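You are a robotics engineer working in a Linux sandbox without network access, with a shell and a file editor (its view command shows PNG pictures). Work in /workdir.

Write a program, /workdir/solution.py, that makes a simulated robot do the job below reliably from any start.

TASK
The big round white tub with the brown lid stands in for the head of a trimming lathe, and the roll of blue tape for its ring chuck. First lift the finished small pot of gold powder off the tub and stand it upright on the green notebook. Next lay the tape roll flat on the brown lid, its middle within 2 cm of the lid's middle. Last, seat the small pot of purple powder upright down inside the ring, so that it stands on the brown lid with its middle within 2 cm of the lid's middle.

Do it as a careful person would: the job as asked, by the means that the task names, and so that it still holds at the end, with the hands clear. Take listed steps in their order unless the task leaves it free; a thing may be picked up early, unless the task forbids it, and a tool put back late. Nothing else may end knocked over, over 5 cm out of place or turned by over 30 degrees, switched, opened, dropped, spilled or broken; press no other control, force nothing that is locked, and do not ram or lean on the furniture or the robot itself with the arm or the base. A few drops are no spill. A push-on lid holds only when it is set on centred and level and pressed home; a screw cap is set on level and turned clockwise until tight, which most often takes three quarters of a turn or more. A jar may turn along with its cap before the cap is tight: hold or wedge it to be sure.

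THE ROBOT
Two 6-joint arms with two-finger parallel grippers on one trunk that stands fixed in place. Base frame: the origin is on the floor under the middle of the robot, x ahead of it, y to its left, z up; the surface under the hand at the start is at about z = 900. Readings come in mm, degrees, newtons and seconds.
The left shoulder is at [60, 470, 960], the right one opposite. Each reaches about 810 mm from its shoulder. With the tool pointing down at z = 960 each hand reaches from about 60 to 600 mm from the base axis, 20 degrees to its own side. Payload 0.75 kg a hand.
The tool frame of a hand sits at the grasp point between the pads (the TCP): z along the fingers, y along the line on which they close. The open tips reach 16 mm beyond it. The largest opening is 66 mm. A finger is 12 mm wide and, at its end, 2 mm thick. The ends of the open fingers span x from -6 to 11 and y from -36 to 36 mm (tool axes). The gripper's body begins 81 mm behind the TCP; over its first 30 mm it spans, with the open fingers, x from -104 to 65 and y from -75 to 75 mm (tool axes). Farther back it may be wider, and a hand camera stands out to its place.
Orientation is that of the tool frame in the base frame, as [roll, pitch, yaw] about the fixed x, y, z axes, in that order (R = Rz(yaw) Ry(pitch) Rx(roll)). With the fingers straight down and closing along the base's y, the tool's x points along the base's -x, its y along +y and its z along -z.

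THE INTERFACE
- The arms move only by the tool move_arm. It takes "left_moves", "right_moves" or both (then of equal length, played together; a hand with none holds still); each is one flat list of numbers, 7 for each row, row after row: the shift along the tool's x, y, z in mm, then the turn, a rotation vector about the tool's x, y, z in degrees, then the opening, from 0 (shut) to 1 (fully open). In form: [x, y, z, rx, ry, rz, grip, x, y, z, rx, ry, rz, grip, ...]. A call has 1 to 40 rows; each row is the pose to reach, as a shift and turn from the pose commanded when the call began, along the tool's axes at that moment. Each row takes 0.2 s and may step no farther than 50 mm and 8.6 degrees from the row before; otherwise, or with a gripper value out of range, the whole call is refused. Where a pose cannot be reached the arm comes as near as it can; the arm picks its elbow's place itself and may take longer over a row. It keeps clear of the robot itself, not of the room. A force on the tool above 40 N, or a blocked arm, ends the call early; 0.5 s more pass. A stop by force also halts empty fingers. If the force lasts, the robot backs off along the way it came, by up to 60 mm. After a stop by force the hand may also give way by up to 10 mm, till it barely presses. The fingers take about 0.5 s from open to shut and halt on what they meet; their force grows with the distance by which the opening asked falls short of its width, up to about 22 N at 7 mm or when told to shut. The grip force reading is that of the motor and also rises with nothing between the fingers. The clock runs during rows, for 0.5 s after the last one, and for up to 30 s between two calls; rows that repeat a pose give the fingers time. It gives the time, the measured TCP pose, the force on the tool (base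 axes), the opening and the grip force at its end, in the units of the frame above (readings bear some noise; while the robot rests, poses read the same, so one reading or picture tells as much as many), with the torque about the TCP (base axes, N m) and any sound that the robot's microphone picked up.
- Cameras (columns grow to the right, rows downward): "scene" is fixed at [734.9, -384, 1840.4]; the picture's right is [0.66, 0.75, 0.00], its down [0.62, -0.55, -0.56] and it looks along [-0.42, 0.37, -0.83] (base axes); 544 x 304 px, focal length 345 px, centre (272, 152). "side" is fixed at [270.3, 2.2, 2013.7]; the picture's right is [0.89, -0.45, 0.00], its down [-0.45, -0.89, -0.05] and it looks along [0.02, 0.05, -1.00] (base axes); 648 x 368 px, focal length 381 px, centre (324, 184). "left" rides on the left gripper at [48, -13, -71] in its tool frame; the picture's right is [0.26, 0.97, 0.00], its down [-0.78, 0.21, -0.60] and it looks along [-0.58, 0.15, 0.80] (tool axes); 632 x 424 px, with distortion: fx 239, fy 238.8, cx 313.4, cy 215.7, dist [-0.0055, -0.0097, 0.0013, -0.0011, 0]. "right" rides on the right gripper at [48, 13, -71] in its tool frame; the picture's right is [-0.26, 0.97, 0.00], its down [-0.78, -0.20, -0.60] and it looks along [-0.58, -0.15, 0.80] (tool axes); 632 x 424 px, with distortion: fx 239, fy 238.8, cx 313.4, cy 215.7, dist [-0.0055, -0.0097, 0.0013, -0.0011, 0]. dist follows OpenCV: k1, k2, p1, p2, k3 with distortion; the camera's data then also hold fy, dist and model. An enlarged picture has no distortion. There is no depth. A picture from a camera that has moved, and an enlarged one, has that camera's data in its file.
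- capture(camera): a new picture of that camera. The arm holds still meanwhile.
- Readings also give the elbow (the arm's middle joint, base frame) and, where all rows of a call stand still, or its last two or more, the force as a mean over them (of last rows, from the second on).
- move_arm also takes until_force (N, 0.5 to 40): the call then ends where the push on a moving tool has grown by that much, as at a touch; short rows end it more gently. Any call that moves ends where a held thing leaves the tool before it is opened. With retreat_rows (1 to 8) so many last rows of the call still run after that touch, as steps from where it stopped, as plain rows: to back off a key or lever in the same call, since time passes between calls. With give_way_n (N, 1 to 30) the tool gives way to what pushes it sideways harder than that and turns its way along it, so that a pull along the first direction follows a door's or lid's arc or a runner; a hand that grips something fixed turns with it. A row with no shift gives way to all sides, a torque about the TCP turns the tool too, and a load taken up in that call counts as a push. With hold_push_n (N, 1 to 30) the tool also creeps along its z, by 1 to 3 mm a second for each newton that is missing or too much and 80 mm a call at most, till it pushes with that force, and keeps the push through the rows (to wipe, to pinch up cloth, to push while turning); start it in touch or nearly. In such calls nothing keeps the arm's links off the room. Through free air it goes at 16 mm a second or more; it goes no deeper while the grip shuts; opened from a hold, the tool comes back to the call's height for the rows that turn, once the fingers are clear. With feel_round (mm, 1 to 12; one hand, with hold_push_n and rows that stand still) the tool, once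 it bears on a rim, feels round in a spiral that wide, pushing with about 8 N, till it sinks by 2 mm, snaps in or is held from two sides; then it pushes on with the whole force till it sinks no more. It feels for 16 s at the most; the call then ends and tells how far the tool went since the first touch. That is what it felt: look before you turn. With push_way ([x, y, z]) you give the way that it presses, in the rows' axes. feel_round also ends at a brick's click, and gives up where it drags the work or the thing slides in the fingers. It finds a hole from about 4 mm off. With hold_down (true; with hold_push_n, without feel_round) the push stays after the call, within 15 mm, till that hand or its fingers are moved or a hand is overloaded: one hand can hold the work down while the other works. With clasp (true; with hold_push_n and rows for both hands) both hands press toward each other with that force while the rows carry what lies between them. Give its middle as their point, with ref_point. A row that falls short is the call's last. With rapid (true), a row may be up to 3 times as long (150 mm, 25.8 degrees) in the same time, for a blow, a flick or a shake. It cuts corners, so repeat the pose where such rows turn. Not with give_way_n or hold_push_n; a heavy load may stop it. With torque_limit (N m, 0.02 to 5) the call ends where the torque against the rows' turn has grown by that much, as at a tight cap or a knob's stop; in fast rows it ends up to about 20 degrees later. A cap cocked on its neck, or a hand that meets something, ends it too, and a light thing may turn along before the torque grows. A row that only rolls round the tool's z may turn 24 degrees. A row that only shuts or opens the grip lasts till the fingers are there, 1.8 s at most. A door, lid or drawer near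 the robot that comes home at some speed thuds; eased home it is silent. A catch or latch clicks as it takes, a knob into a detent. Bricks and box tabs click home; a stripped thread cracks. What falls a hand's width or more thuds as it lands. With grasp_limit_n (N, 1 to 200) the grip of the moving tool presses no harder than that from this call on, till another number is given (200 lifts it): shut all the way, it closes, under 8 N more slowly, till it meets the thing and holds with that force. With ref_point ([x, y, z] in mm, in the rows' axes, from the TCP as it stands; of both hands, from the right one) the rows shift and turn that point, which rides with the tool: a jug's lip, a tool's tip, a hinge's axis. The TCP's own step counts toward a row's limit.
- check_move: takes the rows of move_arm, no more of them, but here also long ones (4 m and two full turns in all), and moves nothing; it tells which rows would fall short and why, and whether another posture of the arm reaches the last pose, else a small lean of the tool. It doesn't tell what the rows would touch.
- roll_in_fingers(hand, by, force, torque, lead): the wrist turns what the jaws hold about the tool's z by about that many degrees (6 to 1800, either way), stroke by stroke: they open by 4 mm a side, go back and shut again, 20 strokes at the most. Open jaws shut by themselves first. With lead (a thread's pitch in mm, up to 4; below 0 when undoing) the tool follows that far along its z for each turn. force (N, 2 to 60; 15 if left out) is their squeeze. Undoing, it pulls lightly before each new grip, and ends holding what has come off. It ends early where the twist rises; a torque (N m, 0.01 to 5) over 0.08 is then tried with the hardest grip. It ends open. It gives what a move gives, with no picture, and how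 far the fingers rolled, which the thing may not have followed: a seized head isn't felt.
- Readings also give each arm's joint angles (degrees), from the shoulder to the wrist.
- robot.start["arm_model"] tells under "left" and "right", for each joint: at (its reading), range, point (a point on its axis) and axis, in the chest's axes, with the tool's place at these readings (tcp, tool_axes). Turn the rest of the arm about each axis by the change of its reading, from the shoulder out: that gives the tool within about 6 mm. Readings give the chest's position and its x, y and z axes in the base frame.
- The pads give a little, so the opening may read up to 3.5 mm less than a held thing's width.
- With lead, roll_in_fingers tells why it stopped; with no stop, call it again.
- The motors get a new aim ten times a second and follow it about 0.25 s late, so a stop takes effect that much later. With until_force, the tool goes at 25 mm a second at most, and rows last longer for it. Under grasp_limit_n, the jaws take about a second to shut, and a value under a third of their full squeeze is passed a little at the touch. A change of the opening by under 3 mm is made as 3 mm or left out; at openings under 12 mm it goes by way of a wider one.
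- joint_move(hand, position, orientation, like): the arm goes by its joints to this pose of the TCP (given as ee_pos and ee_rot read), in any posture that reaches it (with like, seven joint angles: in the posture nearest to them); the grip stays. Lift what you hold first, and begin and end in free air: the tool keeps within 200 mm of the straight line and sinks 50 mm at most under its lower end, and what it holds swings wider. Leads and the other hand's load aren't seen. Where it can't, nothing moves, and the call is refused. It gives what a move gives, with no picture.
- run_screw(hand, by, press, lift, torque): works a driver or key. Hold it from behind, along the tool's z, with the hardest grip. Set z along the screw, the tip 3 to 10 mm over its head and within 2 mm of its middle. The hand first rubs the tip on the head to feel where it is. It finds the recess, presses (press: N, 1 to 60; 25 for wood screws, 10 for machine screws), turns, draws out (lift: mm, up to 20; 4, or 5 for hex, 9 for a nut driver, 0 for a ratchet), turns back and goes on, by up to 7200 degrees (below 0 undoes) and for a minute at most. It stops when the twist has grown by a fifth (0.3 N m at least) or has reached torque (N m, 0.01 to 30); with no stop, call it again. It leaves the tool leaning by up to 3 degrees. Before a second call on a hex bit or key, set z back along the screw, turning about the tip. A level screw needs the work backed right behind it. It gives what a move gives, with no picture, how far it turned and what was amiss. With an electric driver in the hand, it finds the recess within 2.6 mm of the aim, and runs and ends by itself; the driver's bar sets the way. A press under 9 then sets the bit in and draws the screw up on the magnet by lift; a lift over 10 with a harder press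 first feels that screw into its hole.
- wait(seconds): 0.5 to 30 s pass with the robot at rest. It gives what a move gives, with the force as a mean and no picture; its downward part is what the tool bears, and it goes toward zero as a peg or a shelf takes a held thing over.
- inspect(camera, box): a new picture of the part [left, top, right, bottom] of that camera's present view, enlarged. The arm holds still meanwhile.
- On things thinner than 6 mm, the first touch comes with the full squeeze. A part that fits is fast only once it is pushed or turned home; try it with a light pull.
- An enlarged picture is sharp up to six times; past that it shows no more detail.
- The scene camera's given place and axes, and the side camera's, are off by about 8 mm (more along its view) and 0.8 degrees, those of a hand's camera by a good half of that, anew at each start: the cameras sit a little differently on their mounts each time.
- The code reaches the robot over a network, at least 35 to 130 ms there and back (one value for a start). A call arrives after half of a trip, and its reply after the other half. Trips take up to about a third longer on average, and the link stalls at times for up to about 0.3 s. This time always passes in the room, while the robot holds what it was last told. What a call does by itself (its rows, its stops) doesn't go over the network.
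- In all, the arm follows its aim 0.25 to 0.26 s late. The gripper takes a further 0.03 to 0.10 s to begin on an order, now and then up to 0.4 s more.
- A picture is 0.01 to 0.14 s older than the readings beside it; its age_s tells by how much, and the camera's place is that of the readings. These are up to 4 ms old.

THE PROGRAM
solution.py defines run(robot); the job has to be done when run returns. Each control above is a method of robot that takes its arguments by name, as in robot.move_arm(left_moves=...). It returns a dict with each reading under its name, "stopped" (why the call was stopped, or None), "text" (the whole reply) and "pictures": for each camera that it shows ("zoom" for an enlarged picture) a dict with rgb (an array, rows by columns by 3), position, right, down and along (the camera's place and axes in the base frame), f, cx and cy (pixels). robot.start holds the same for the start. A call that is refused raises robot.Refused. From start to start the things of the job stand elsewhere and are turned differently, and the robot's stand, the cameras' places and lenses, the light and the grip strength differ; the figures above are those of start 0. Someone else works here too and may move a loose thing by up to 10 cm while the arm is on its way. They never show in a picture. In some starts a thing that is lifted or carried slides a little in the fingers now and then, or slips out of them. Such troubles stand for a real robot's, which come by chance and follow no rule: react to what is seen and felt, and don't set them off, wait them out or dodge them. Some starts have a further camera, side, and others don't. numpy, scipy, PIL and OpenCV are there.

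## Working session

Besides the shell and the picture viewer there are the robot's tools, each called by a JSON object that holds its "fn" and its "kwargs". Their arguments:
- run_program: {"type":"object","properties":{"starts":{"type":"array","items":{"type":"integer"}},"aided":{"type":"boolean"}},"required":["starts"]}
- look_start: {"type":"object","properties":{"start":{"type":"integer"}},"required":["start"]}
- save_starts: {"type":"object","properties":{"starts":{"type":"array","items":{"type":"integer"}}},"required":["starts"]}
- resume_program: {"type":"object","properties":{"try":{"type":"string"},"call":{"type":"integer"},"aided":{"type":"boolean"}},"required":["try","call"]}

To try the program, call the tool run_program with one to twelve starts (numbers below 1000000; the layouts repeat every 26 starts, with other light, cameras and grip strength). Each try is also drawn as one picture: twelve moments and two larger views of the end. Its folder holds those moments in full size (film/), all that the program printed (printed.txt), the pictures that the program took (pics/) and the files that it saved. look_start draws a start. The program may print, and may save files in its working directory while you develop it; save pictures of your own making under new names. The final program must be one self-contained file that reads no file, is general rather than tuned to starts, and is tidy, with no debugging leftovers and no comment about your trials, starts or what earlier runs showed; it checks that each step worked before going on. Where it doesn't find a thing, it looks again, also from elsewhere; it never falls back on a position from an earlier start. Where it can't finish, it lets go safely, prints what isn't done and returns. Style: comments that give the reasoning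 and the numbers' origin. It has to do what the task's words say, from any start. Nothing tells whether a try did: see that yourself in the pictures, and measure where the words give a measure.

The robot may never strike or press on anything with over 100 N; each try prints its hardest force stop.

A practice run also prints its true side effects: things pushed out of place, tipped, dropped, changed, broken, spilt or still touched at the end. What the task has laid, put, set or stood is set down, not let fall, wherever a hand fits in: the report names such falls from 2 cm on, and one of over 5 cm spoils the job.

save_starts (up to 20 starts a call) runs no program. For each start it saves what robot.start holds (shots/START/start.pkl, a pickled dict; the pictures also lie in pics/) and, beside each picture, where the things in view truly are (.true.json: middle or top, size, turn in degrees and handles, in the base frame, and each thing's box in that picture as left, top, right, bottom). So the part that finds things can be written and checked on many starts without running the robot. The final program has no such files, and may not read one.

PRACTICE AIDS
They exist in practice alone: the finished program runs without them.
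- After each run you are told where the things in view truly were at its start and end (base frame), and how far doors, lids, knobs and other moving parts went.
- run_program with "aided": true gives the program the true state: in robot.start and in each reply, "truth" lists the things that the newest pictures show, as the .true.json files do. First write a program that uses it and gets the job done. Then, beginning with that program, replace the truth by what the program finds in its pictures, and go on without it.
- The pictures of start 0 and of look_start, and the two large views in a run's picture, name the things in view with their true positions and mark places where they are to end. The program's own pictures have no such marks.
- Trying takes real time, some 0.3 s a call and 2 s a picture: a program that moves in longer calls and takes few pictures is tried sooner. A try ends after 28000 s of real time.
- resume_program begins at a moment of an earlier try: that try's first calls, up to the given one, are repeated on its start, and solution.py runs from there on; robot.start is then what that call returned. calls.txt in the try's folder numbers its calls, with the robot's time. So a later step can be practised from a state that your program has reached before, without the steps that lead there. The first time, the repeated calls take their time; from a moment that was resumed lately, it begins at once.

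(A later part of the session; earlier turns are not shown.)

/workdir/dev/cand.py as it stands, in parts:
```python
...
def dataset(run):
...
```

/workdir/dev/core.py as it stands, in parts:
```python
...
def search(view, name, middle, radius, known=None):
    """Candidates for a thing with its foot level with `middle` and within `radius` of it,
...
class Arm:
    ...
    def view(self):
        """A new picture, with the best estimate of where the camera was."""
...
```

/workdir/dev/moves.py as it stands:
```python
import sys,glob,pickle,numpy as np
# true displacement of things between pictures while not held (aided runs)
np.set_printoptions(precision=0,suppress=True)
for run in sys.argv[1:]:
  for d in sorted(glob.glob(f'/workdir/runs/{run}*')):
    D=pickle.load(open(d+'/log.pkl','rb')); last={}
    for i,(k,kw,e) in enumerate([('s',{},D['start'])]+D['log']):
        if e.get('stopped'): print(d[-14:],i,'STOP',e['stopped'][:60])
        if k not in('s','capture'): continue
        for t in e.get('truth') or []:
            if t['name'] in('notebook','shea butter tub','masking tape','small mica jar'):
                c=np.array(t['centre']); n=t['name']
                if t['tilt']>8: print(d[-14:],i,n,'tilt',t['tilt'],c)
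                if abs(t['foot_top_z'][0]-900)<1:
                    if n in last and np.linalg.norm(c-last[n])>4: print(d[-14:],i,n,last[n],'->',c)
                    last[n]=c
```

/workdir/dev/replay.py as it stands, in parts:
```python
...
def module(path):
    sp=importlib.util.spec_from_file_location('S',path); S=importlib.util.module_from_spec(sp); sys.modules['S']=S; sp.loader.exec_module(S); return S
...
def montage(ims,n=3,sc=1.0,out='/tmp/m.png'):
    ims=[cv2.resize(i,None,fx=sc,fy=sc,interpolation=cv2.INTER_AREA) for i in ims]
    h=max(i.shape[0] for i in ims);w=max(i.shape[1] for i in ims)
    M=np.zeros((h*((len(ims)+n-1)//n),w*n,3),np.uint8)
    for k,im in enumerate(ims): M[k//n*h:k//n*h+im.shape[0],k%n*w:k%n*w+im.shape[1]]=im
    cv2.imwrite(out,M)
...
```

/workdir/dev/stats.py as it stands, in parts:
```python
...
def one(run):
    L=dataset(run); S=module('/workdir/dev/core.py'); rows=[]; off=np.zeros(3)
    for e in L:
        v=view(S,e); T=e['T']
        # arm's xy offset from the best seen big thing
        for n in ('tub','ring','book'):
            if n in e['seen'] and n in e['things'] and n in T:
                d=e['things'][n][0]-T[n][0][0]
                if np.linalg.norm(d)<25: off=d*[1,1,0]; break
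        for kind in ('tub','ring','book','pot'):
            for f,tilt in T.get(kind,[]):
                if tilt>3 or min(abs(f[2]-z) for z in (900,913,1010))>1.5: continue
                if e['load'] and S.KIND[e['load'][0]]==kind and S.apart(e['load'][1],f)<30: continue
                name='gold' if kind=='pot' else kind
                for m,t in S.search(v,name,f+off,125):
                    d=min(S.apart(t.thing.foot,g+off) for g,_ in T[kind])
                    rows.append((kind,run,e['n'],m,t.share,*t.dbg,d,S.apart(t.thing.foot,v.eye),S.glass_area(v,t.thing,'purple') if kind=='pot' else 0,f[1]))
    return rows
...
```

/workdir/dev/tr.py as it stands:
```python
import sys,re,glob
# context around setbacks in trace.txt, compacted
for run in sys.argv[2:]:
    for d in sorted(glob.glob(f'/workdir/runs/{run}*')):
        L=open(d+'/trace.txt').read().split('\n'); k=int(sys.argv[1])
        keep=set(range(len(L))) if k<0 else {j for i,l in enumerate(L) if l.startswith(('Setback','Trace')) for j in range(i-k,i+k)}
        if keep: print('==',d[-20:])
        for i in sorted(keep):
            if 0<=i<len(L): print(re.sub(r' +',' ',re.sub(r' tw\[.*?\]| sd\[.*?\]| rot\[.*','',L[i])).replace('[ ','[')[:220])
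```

{"fn": "run_program", "kwargs": {"starts": [8,9,10,11,12,13,14,15,16,17], "aided": true}}

```text
start 8: the program ran to its end; ended at 149 s after 91 calls; force stops 0; side effects: none; picture: runs/007_start8/film.png
truly, at the start (base frame, mm): small mica jar middle [410.0, 0.0, 1030.0], turned -90.0 degrees; notebook middle [365.0, -264.0, 906.0], turned -146.0 degrees; masking tape middle [499.0, 267.0, 912.0], turned -11.0 degrees; shea butter tub middle [410.0, 0.0, 955.0], turned -90.0 degrees; small mica jar middle [300.0, 120.0, 920.0], turned 90.0 degrees; jar lid middle [410.0, 0.0, 1047.0], turned -90.0 degrees; jar lid middle [300.0, 120.0, 937.0], turned 90.0 degrees; blue piping bag middle [613.0, 67.0, 914.0]
truly, at the end (base frame, mm): small mica jar middle [362.0, -265.0, 933.0], turned -110.0 degrees; notebook middle [365.0, -264.0, 906.0], turned -146.0 degrees; masking tape middle [410.0, 1.0, 1022.0], turned -41.0 degrees; shea butter tub middle [410.0, 0.0, 955.0], turned -90.0 degrees; small mica jar middle [411.0, 2.0, 1030.0], turned 93.0 degrees; jar lid middle [362.0, -265.0, 950.0], turned -110.0 degrees; teaspoon middle [430.0, -670.0, 907.0], turned -15.0 degrees; tare key middle [612.0, -499.0, 935.0], slid to -0.0 (shut 0.0, open 2.0); star nozzle middle [619.0, -310.0, 909.0], turned -163.0 degrees; spare soap raspberry middle [588.0, 664.0, 910.0], turned -50.0 degrees; silicone spatula middle [388.0, -780.0, 904.0], turned -6.0 degrees
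truly, parts that move: tare key slides from 0 (shut) to 2 (open) mm: -0 at the start, -0 to -0 on the way, -0 at the end; yellow clip bar turns from 0 (shut) to 60 (open) degrees: 52 at the start, 52 to 52 on the way, 52 at the end
Done.
calls 91 pics 25 clock 148.8

start 9: the program ran to its end; ended at 161 s after 98 calls; force stops 0; side effects: none; picture: runs/007_start9/film.png
truly, at the start (base frame, mm): small mica jar middle [410.0, 0.0, 1030.0], turned -90.0 degrees; notebook middle [407.0, -242.0, 906.0], turned -125.0 degrees; masking tape middle [404.0, 171.0, 912.0], turned -95.0 degrees; shea butter tub middle [410.0, 0.0, 955.0], turned -90.0 degrees; small mica jar middle [300.0, 120.0, 920.0], turned 90.0 degrees; jar lid middle [300.0, 120.0, 937.0], turned 90.0 degrees; jar lid middle [410.0, 0.0, 1047.0], turned -90.0 degrees; blue piping bag middle [613.0, 67.0, 914.0]; leaf nozzle middle [669.0, 217.0, 910.0], turned 67.0 degrees
truly, at the end (base frame, mm): small mica jar middle [405.0, -247.0, 933.0], turned -111.0 degrees; notebook middle [407.0, -242.0, 906.0], turned -125.0 degrees; masking tape middle [410.0, 0.0, 1022.0], turned -110.0 degrees; shea butter tub middle [410.0, 0.0, 955.0], turned -90.0 degrees; small mica jar middle [411.0, -2.0, 1030.0], turned 92.0 degrees; jar lid middle [405.0, -247.0, 950.0], turned -111.0 degrees; teaspoon middle [430.0, -670.0, 907.0], turned -15.0 degrees; tare key middle [612.0, -499.0, 935.0], slid to -0.0 (shut 0.0, open 2.0); star nozzle middle [619.0, -310.0, 909.0], turned -163.0 degrees; spare soap raspberry middle [588.0, 664.0, 910.0], turned -50.0 degrees; silicone spatula middle [388.0, -780.0, 904.0], turned -6.0 degrees; lifting ribbon middle [690.0, 324.0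, 924.0], its own corners [[717.0, 280.0, 979.0], [750.0, 307.0, 979.0], [626.0, 379.0, 900.0], [608.0, 341.0, 900.0]], 74% lying open
truly, parts that move: tare key slides from 0 (shut) to 2 (open) mm: -0 at the start, -0 to -0 on the way, -0 at the end; yellow clip bar turns from 0 (shut) to 60 (open) degrees: 52 at the start, 52 to 52 on the way, 52 at the end
Done.
calls 98 pics 25 clock 161.3

start 10: the program ran to its end; ended at 228 s after 174 calls; force stops 0; side effects: masking tape is still touched; masking tape doesn't lie flat; picture: runs/007_start10/film.png
truly, at the start (base frame, mm): small mica jar middle [410.0, -50.0, 1030.0], turned -90.0 degrees; notebook middle [388.0, -390.0, 906.0], turned -178.0 degrees; masking tape middle [426.0, 268.0, 912.0], turned 78.0 degrees; shea butter tub middle [410.0, -50.0, 955.0], turned -90.0 degrees; small mica jar middle [300.0, 70.0, 920.0], turned 90.0 degrees; jar lid middle [410.0, -50.0, 1047.0], turned -90.0 degrees; jar lid middle [300.0, 70.0, 937.0], turned 90.0 degrees; blue piping bag middle [613.0, 17.0, 914.0]
truly, at the end (base frame, mm): small mica jar middle [391.0, -390.0, 933.0], turned -122.0 degrees; notebook middle [388.0, -390.0, 906.0], turned -178.0 degrees; masking tape middle [346.0, 401.0, 1126.0], turned 97.0 degrees; shea butter tub middle [410.0, -50.0, 955.0], turned -90.0 degrees; small mica jar middle [300.0, 70.0, 920.0], turned 90.0 degrees; jar lid middle [391.0, -390.0, 950.0], turned -122.0 degrees; spare soap raspberry middle [588.0, 614.0, 910.0], turned -50.0 degrees; spare soap raspberry middle [580.0, 670.0, 910.0], turned -90.0 degrees; jar lid middle [300.0, 70.0, 937.0], turned 90.0 degrees; top left unit drawer middle [467.0, 600.0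, 779.0], slid to 0.0 (shut 0.0, open 475.0); star nozzle middle [619.0, -360.0, 909.0], turned -163.0 degrees; spare soap raspberry middle [642.0, 608.0, 910.0], turned 30.0 degrees; embed tray middle [630.0, 640.0, 905.0], turned -90.0 degrees; tare key middle [612.0, -549.0, 935.0], slid to -0.0 (shut 0.0, open 2.0); spare soap raspberry middle [632.0, 662.0, 910.0], turned -10.0 degrees
truly, parts that move: tare key slides from 0 (shut) to 2 (open) mm: -0 at the start, -0 to -0 on the way, -0 at the end; top left unit drawer slides from 0 (shut) to 475 (open) mm: 0 at the start, 0 to 0 on the way, 0 at the end; yellow clip bar turns from 0 (shut) to 60 (open) degrees: 52 at the start, 52 to 52 on the way, 52 at the end
Setback: the left arm doesn't get to its aim.
Setback: the left arm doesn't get to its aim.
Setback: the left arm doesn't get to its aim.
Setback: the left arm doesn't get to its aim.
Setback: the left arm doesn't get to its aim.
Setback: the left arm doesn't get to its aim.
Setback: the left arm doesn't get to its aim.
Setback: the left arm doesn't get to its aim.
Setback: the left arm doesn't get to its aim.
Setback: the left arm doesn't get to its aim.
Setback: the left arm doesn't get to its aim.
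Setback: the left arm doesn't get to its aim.
Setback: the left arm doesn't get to its aim.
Setback: the left arm doesn't get to its aim.
Setback: the left arm doesn't get to its aim.
Not done: lay the tape roll in the middle of the lid; seat the purple pot in the ring.
calls 174 pics 15 clock 228.1

start 11: the program ran to its end; ended at 168 s after 102 calls; force stops 0; side effects: none; picture: runs/007_start11/film.png
truly, at the start (base frame, mm): small mica jar middle [460.0, 50.0, 1030.0], turned -90.0 degrees; notebook middle [390.0, -169.0, 906.0], turned -142.0 degrees; masking tape middle [419.0, 348.0, 912.0], turned -106.0 degrees; shea butter tub middle [460.0, 50.0, 955.0], turned -90.0 degrees; small mica jar middle [350.0, 170.0, 920.0], turned 90.0 degrees; jar lid middle [350.0, 170.0, 937.0], turned 90.0 degrees; jar lid middle [460.0, 50.0, 1047.0], turned -90.0 degrees; blue piping bag middle [663.0, 117.0, 914.0]
truly, at the end (base frame, mm): small mica jar middle [389.0, -172.0, 933.0], turned -99.0 degrees; notebook middle [390.0, -169.0, 906.0], turned -142.0 degrees; masking tape middle [463.0, 50.0, 1022.0], turned -134.0 degrees; shea butter tub middle [460.0, 50.0, 955.0], turned -90.0 degrees; small mica jar middle [462.0, 51.0, 1030.0], turned 92.0 degrees; jar lid middle [389.0, -172.0, 950.0], turned -99.0 degrees; teaspoon middle [480.0, -620.0, 907.0], turned -15.0 degrees; silicone spatula middle [437.0, -730.0, 904.0], turned -6.0 degrees; tare key middle [662.0, -449.0, 935.0], slid to -0.0 (shut 0.0, open 2.0); jar lid middle [462.0, 51.0, 1047.0], turned 92.0 degrees
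truly, parts that move: tare key slides from 0 (shut) to 2 (open) mm: -0 at the start, -0 to -0 on the way, -0 at the end; yellow clip bar turns from 0 (shut) to 60 (open) degrees: 52 at the start, 52 to 52 on the way, 52 at the end; top left unit drawer slides from 0 (shut) to 475 (open) mm: 0 at the start, 0 to 0 on the way, 0 at the end; left bench cupboard door turns from 0 (shut) to 108 (open) degrees: 0 at the start, 0 to 0 on the way, 0 at the end
Done.
calls 102 pics 27 clock 167.5

start 12: the program ran to its end; ended at 149 s after 89 calls; force stops 0; side effects: none; picture: runs/007_start12/film.png
truly, at the start (base frame, mm): small mica jar middle [460.0, 0.0, 1030.0], turned -90.0 degrees; notebook middle [431.0, -241.0, 906.0], turned 140.0 degrees; masking tape middle [371.0, 252.0, 912.0], turned -44.0 degrees; shea butter tub middle [460.0, 0.0, 955.0], turned -90.0 degrees; small mica jar middle [350.0, 120.0, 920.0], turned 90.0 degrees; jar lid middle [350.0, 120.0, 937.0], turned 90.0 degrees; jar lid middle [460.0, 0.0, 1047.0], turned -90.0 degrees
truly, at the end (base frame, mm): small mica jar middle [431.0, -238.0, 933.0], turned -108.0 degrees; notebook middle [431.0, -241.0, 906.0], turned 140.0 degrees; masking tape middle [459.0, 0.0, 1022.0], turned -72.0 degrees; shea butter tub middle [460.0, 0.0, 955.0], turned -90.0 degrees; small mica jar middle [459.0, 0.0, 1030.0], turned 91.0 degrees; jar lid middle [431.0, -238.0, 950.0], turned -108.0 degrees; teaspoon middle [480.0, -670.0, 907.0], turned -15.0 degrees; tare key middle [662.0, -499.0, 935.0], slid to -0.0 (shut 0.0, open 2.0); silicone spatula middle [438.0, -780.0, 904.0], turned -6.0 degrees
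truly, parts that move: tare key slides from 0 (shut) to 2 (open) mm: -0 at the start, -0 to -0 on the way, -0 at the end; yellow clip bar turns from 0 (shut) to 60 (open) degrees: 52 at the start, 52 to 52 on the way, 52 at the end; top left unit drawer slides from 0 (shut) to 475 (open) mm: 0 at the start, 0 to 0 on the way, 0 at the end
Setback: the tape roll isn't where it was.
Done.
calls 89 pics 26 clock 148.8

start 13: the program ran to its end; ended at 166 s after 105 calls; force stops 0; side effects: none; picture: runs/007_start13/film.png
truly, at the start (base frame, mm): small mica jar middle [410.0, 50.0, 1030.0], turned -90.0 degrees; notebook middle [342.0, -202.0, 906.0], turned 56.0 degrees; masking tape middle [360.0, 367.0, 912.0], turned 152.0 degrees; shea butter tub middle [410.0, 50.0, 955.0], turned -90.0 degrees; small mica jar middle [300.0, 170.0, 920.0], turned 90.0 degrees; jar lid middle [300.0, 170.0, 937.0], turned 90.0 degrees; jar lid middle [410.0, 50.0, 1047.0], turned -90.0 degrees; teaspoon middle [430.0, -620.0, 907.0], turned -15.0 degrees; silicone spatula middle [388.0, -730.0, 904.0], turned -6.0 degrees; tare key middle [612.0, -449.0, 935.0], slid to -0.0 (shut 0.0, open 2.0); blue piping bag middle [613.0, 117.0, 914.0]
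truly, at the end (base frame, mm): small mica jar middle [345.0, -199.0, 933.0], turned -100.0 degrees; notebook middle [342.0, -202.0, 906.0], turned 56.0 degrees; masking tape middle [411.0, 49.0, 1022.0], turned 116.0 degrees; shea butter tub middle [410.0, 50.0, 955.0], turned -90.0 degrees; small mica jar middle [411.0, 47.0, 1030.0], turned 92.0 degrees; jar lid middle [345.0, -199.0, 950.0], turned -100.0 degrees; teaspoon middle [430.0, -620.0, 907.0], turned -15.0 degrees; tare key middle [612.0, -449.0, 935.0], slid to -0.0 (shut 0.0, open 2.0); silicone spatula middle [388.0, -730.0, 904.0], turned -6.0 degrees; jar lid middle [411.0, 47.0, 1047.0], turned 92.0 degrees; star nozzle middle [619.0, -260.0, 909.0], turned -163.0 degrees; lifting ribbon middle [690.0, 374.0, 924.0], its own corners [[717.0, 330.0, 979.0], [750.0, 357.0, 979.0], [626.0, 429.0, 900.0], [608.0, 391.0, 900.0]], 74% lying open
truly, parts that move: tare key slides from 0 (shut) to 2 (open) mm: -0 at the start, -0 to -0 on the way, -0 at the end; yellow clip bar turns from 0 (shut) to 60 (open) degrees: 52 at the start, 52 to 52 on the way, 52 at the end; top left unit drawer slides from 0 (shut) to 475 (open) mm: 0 at the start, 0 to 0 on the way, 0 at the end
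Setback: the purple pot doesn't show where it was.
Done.
calls 105 pics 27 clock 166.2

start 14: the program ran to its end; ended at 153 s after 93 calls; force stops 0; side effects: none; picture: runs/007_start14/film.png
truly, at the start (base frame, mm): small mica jar middle [410.0, 0.0, 1030.0], turned -90.0 degrees; notebook middle [304.0, -213.0, 906.0], turned -4.0 degrees; masking tape middle [384.0, 348.0, 912.0], turned 169.0 degrees; shea butter tub middle [410.0, 0.0, 955.0], turned -90.0 degrees; small mica jar middle [300.0, 120.0, 920.0], turned 90.0 degrees; jar lid middle [410.0, 0.0, 1047.0], turned -90.0 degrees; jar lid middle [300.0, 120.0, 937.0], turned 90.0 degrees; blue piping bag middle [613.0, 67.0, 914.0]; leaf nozzle middle [669.0, 217.0, 910.0], turned 67.0 degrees
truly, at the end (base frame, mm): small mica jar middle [308.0, -213.0, 933.0], turned -97.0 degrees; notebook middle [304.0, -213.0, 906.0], turned -4.0 degrees; masking tape middle [410.0, 0.0, 1022.0], turned 130.0 degrees; shea butter tub middle [410.0, 0.0, 955.0], turned -90.0 degrees; small mica jar middle [410.0, -1.0, 1030.0], turned 91.0 degrees; jar lid middle [308.0, -213.0, 950.0], turned -97.0 degrees; teaspoon middle [430.0, -670.0, 907.0], turned -15.0 degrees; tare key middle [612.0, -499.0, 935.0], slid to -0.0 (shut 0.0, open 2.0); star nozzle middle [619.0, -310.0, 909.0], turned -163.0 degrees; silicone spatula middle [387.0, -780.0, 904.0], turned -6.0 degrees; top left unit drawer middle [467.0, 650.0, 779.0], slid to 0.0 (shut 0.0, open 475.0)
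truly, parts that move: tare key slides from 0 (shut) to 2 (open) mm: -0 at the start, -0 to -0 on the way, -0 at the end; yellow clip bar turns from 0 (shut) to 60 (open) degrees: 52 at the start, 52 to 52 on the way, 52 at the end; top left unit drawer slides from 0 (shut) to 475 (open) mm: 0 at the start, 0 to 0 on the way, 0 at the end; second left unit drawer slides from 0 (shut) to 475 (open) mm: 0 at the start, 0 to 0 on the way, 0 at the end
Done.
calls 93 pics 24 clock 152.8

start 15: the program ran to its end; ended at 138 s after 83 calls; force stops 0; side effects: none; picture: runs/007_start15/film.png
truly, at the start (base frame, mm): small mica jar middle [410.0, 0.0, 1030.0], turned -90.0 degrees; notebook middle [415.0, -225.0, 906.0], turned -78.0 degrees; masking tape middle [394.0, 230.0, 912.0], turned 10.0 degrees; shea butter tub middle [410.0, 0.0, 955.0], turned -90.0 degrees; small mica jar middle [300.0, 120.0, 920.0], turned 90.0 degrees; jar lid middle [410.0, 0.0, 1047.0], turned -90.0 degrees; jar lid middle [300.0, 120.0, 937.0], turned 90.0 degrees; blue piping bag middle [613.0, 67.0, 914.0]
truly, at the end (base frame, mm): small mica jar middle [414.0, -229.0, 933.0], turned -108.0 degrees; notebook middle [415.0, -225.0, 906.0], turned -78.0 degrees; masking tape middle [411.0, -1.0, 1022.0], turned -11.0 degrees; shea butter tub middle [410.0, 0.0, 955.0], turned -90.0 degrees; small mica jar middle [409.0, -3.0, 1030.0], turned 89.0 degrees; jar lid middle [414.0, -229.0, 950.0], turned -108.0 degrees; teaspoon middle [430.0, -670.0, 907.0], turned -15.0 degrees; tare key middle [612.0, -499.0, 935.0], slid to -0.0 (shut 0.0, open 2.0); star nozzle middle [619.0, -310.0, 909.0], turned -163.0 degrees; spare soap raspberry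 middle [588.0, 664.0, 910.0], turned -50.0 degrees; silicone spatula middle [388.0, -780.0, 904.0], turned -6.0 degrees; top left unit drawer middle [467.0, 650.0, 779.0], slid to 0.0 (shut 0.0, open 475.0); spare soap raspberry middle [580.0, 720.0, 910.0], turned -90.0 degrees; lifting ribbon middle [690.0, 324.0, 924.0], its own corners [[717.0, 280.0, 979.0], [750.0, 307.0, 979.0], [626.0, 379.0, 900.0], [608.0, 341.0, 900.0]], 74% lying open
truly, parts that move: tare key slides from 0 (shut) to 2 (open) mm: -0 at the start, -0 to -0 on the way, -0 at the end; yellow clip bar turns from 0 (shut) to 60 (open) degrees: 52 at the start, 52 to 52 on the way, 52 at the end; top left unit drawer slides from 0 (shut) to 475 (open) mm: 0 at the start, 0 to 0 on the way, 0 at the end
Done.
calls 83 pics 24 clock 138.3

start 16: the program ran to its end; ended at 177 s after 113 calls; force stops 0; side effects: none; picture: runs/007_start16/film.png
truly, at the start (base frame, mm): small mica jar middle [460.0, -50.0, 1030.0], turned -90.0 degrees; notebook middle [461.0, -390.0, 906.0], turned 38.0 degrees; masking tape middle [488.0, 196.0, 912.0], turned 92.0 degrees; shea butter tub middle [460.0, -50.0, 955.0], turned -90.0 degrees; small mica jar middle [350.0, 70.0, 920.0], turned 90.0 degrees; jar lid middle [350.0, 70.0, 937.0], turned 90.0 degrees; jar lid middle [460.0, -50.0, 1047.0], turned -90.0 degrees
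truly, at the end (base frame, mm): small mica jar middle [464.0, -389.0, 933.0], turned -125.0 degrees; notebook middle [461.0, -390.0, 906.0], turned 38.0 degrees; masking tape middle [460.0, -49.0, 1022.0], turned 73.0 degrees; shea butter tub middle [460.0, -50.0, 955.0], turned -90.0 degrees; small mica jar middle [457.0, -49.0, 1030.0], turned 75.0 degrees; jar lid middle [464.0, -389.0, 950.0], turned -125.0 degrees; teaspoon middle [480.0, -720.0, 907.0], turned -15.0 degrees; tare key middle [662.0, -549.0, 935.0], slid to -0.0 (shut 0.0, open 2.0); jar lid middle [457.0, -49.0, 1047.0], turned 75.0 degrees; spare soap raspberry middle [638.0, 614.0, 910.0], turned -50.0 degrees; star nozzle middle [669.0, -360.0, 909.0], turned -163.0 degrees
truly, parts that move: tare key slides from 0 (shut) to 2 (open) mm: -0 at the start, -0 to -0 on the way, -0 at the end; yellow clip bar turns from 0 (shut) to 60 (open) degrees: 52 at the start, 52 to 52 on the way, 52 at the end; top left unit drawer slides from 0 (shut) to 475 (open) mm: 0 at the start, 0 to 0 on the way, 0 at the end
Done.
calls 113 pics 26 clock 177.0

start 17: the program ran to its end; ended at 177 s after 104 calls; force stops 0; side effects: none; picture: runs/007_start17/film.png
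truly, at the start (base frame, mm): small mica jar middle [460.0, 50.0, 1030.0], turned -90.0 degrees; notebook middle [380.0, -169.0, 906.0], turned 31.0 degrees; masking tape middle [396.0, 377.0, 912.0], turned -164.0 degrees; shea butter tub middle [460.0, 50.0, 955.0], turned -90.0 degrees; small mica jar middle [350.0, 170.0, 920.0], turned 90.0 degrees; jar lid middle [350.0, 170.0, 937.0], turned 90.0 degrees; jar lid middle [460.0, 50.0, 1047.0], turned -90.0 degrees; teaspoon middle [480.0, -620.0, 907.0], turned -15.0 degrees; silicone spatula middle [438.0, -730.0, 904.0], turned -6.0 degrees; tare key middle [662.0, -449.0, 935.0], slid to -0.0 (shut 0.0, open 2.0)
truly, at the end (base frame, mm): small mica jar middle [383.0, -168.0, 933.0], turned -100.0 degrees; notebook middle [380.0, -169.0, 906.0], turned 31.0 degrees; masking tape middle [461.0, 52.0, 1022.0], turned 163.0 degrees; shea butter tub middle [460.0, 50.0, 955.0], turned -90.0 degrees; small mica jar middle [462.0, 52.0, 1030.0], turned 90.0 degrees; jar lid middle [383.0, -168.0, 950.0], turned -100.0 degrees; teaspoon middle [480.0, -620.0, 907.0], turned -15.0 degrees; tare key middle [662.0, -449.0, 935.0], slid to -0.0 (shut 0.0, open 2.0); silicone spatula middle [438.0, -730.0, 904.0], turned -6.0 degrees; jar lid middle [462.0, 52.0, 1047.0], turned 90.0 degrees
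truly, parts that move: tare key slides from 0 (shut) to 2 (open) mm: -0 at the start, -0 to -0 on the way, -0 at the end; yellow clip bar turns from 0 (shut) to 60 (open) degrees: 52 at the start, 52 to 52 on the way, 52 at the end; top left unit drawer slides from 0 (shut) to 475 (open) mm: 0 at the start, 0 to 0 on the way, 0 at the end; second left unit drawer slides from 0 (shut) to 475 (open) mm: 0 at the start, 0 to 0 on the way, 0 at the end; left bench cupboard door turns from 0 (shut) to 108 (open) degrees: 0 at the start, 0 to 0 on the way, 0 at the end
Done.
calls 104 pics 27 clock 177.3
```

```bash
cd /workdir; grep -E "plan| go " runs/007_start10/trace.txt | head -6 | cut -c1-170; python3 dev/tr.py 2 007_start12 007_start13; python3 dev/moves.py 007; cat > dev/showc.py <<'E'
import sys;sys.path.insert(0,'dev')
from cand import *
S=module('/workdir/dev/core.py'); ims=[]
for arg in sys.argv[1:]:
    run,n=arg.split(':'); e=[e for e in dataset(run) if e['n']==int(n)][0]; v=view(S,e); im=cv2.imdecode(e['pic']['rgb'],1)[:,:,::-1].copy()
    for f,_ in e['T']['pot']:
        for m,t in S.search(v,'gold',f*[1,1,0]+[0,0,min((900,913,1010),key=lambda z:abs(z-f[2]))],125):
            if m<.35: continue
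            for u in t.pixels[::2]: cv2.circle(im,(int(u[0]*16),int(u[1]*16)),12,(0,255,255),-1,cv2.LINE_AA,4)
            u=t.pixels.mean(0).astype(int); cv2.putText(im,f'{t.share:.2f}/{t.dbg[0]:.2f}',(int(u[0])-30,int(u[1])),0,.4,(0,0,255))
    cv2.putText(im,arg,(3,16),0,0.6,(0,0,255),2); ims.append(im)
montage(ims,3)
E
python3 dev/showc.py 006_start4:3 006_start4:14 006_start3:6 006_start2:25 005_start1:20 007_start13:$(grep -B1 Setback runs/007_start13/trace.txt | head -1 | sed 's/.*|p\([0-9]*\)\].*/\1/')
```

```text
   plan gold: right [-1.5  0.  39. ] lean 32.0 swing 25.0
   plan ring: left [-2. 47. 20.] lean 35.0 swing 25.0
   [67] go l [ 428.4  -14.3 1056.5] n=7 err[-28.7 -12.9   2.5] rot[ 3.   4.9 -0. ] q[  59.8   49.4   14.5  -12.8   96.5 -152. ]
   [76] go l [ 331.   -81.9 1078.5] n=7 err[ 55.6  47.8 -22.3] rot[2.8 4.4 0.1] q[  61.2   49.9   13.8  -12.8   97.5 -150.9]
   [83] go l [ 331.   -81.9 1078.5] n=7 err[ 43.8  41.  -23.2] rot[2.8 4.  0.7] q[  62.6   50.2   13.3  -12.8   98.  -150.3]
   [90] go l [ 331.   -81.9 1078.5] n=7 err[ 34.2  37.4 -31.2] rot[1.9 3.  0.7] q[  63.5   49.9   15.3  -12.6   97.8 -149.2]
== dir/runs/007_start12
[38|p11] 74s look l [316.4 307. 1020.7] rise 4.1 ring(-3,6) purple(-3,6)
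[41|p12] 78s look l [368.6 305.2 960.9] rise 2.8 ring(-2,7)
Setback: the tape roll isn't where it was.
 plan ring: left [-2. 47. 20.] lean 32.0 swing 25.0
== dir/runs/007_start13
 plan purple: left [-1.5 0. 39. ] lean 32.0 swing 25.0
[72|p19] 118s look l [247.8 140.4 1038.6] rise -2.0 book(-18,8)
Setback: the purple pot doesn't show where it was.
[76|p20] 125s look l [271.1 274.5 1170.8] rise -2.8 ring(-15,-6) tub(-15,-5) book(-17,-1) gold(-19,-4) purple(-10,-3)
ns/007_start10 33 small mica jar tilt 9 [ 390. -395.  952.]
ns/007_start10 37 small mica jar tilt 9 [ 388. -391.  950.]
ns/007_start10 40 small mica jar tilt 9 [ 388. -391.  939.]
ns/007_start10 60 masking tape tilt 19 [ 328. -118. 1056.]
ns/007_start12 41 masking tape [371. 252. 912.] -> [387. 301. 912.]
```

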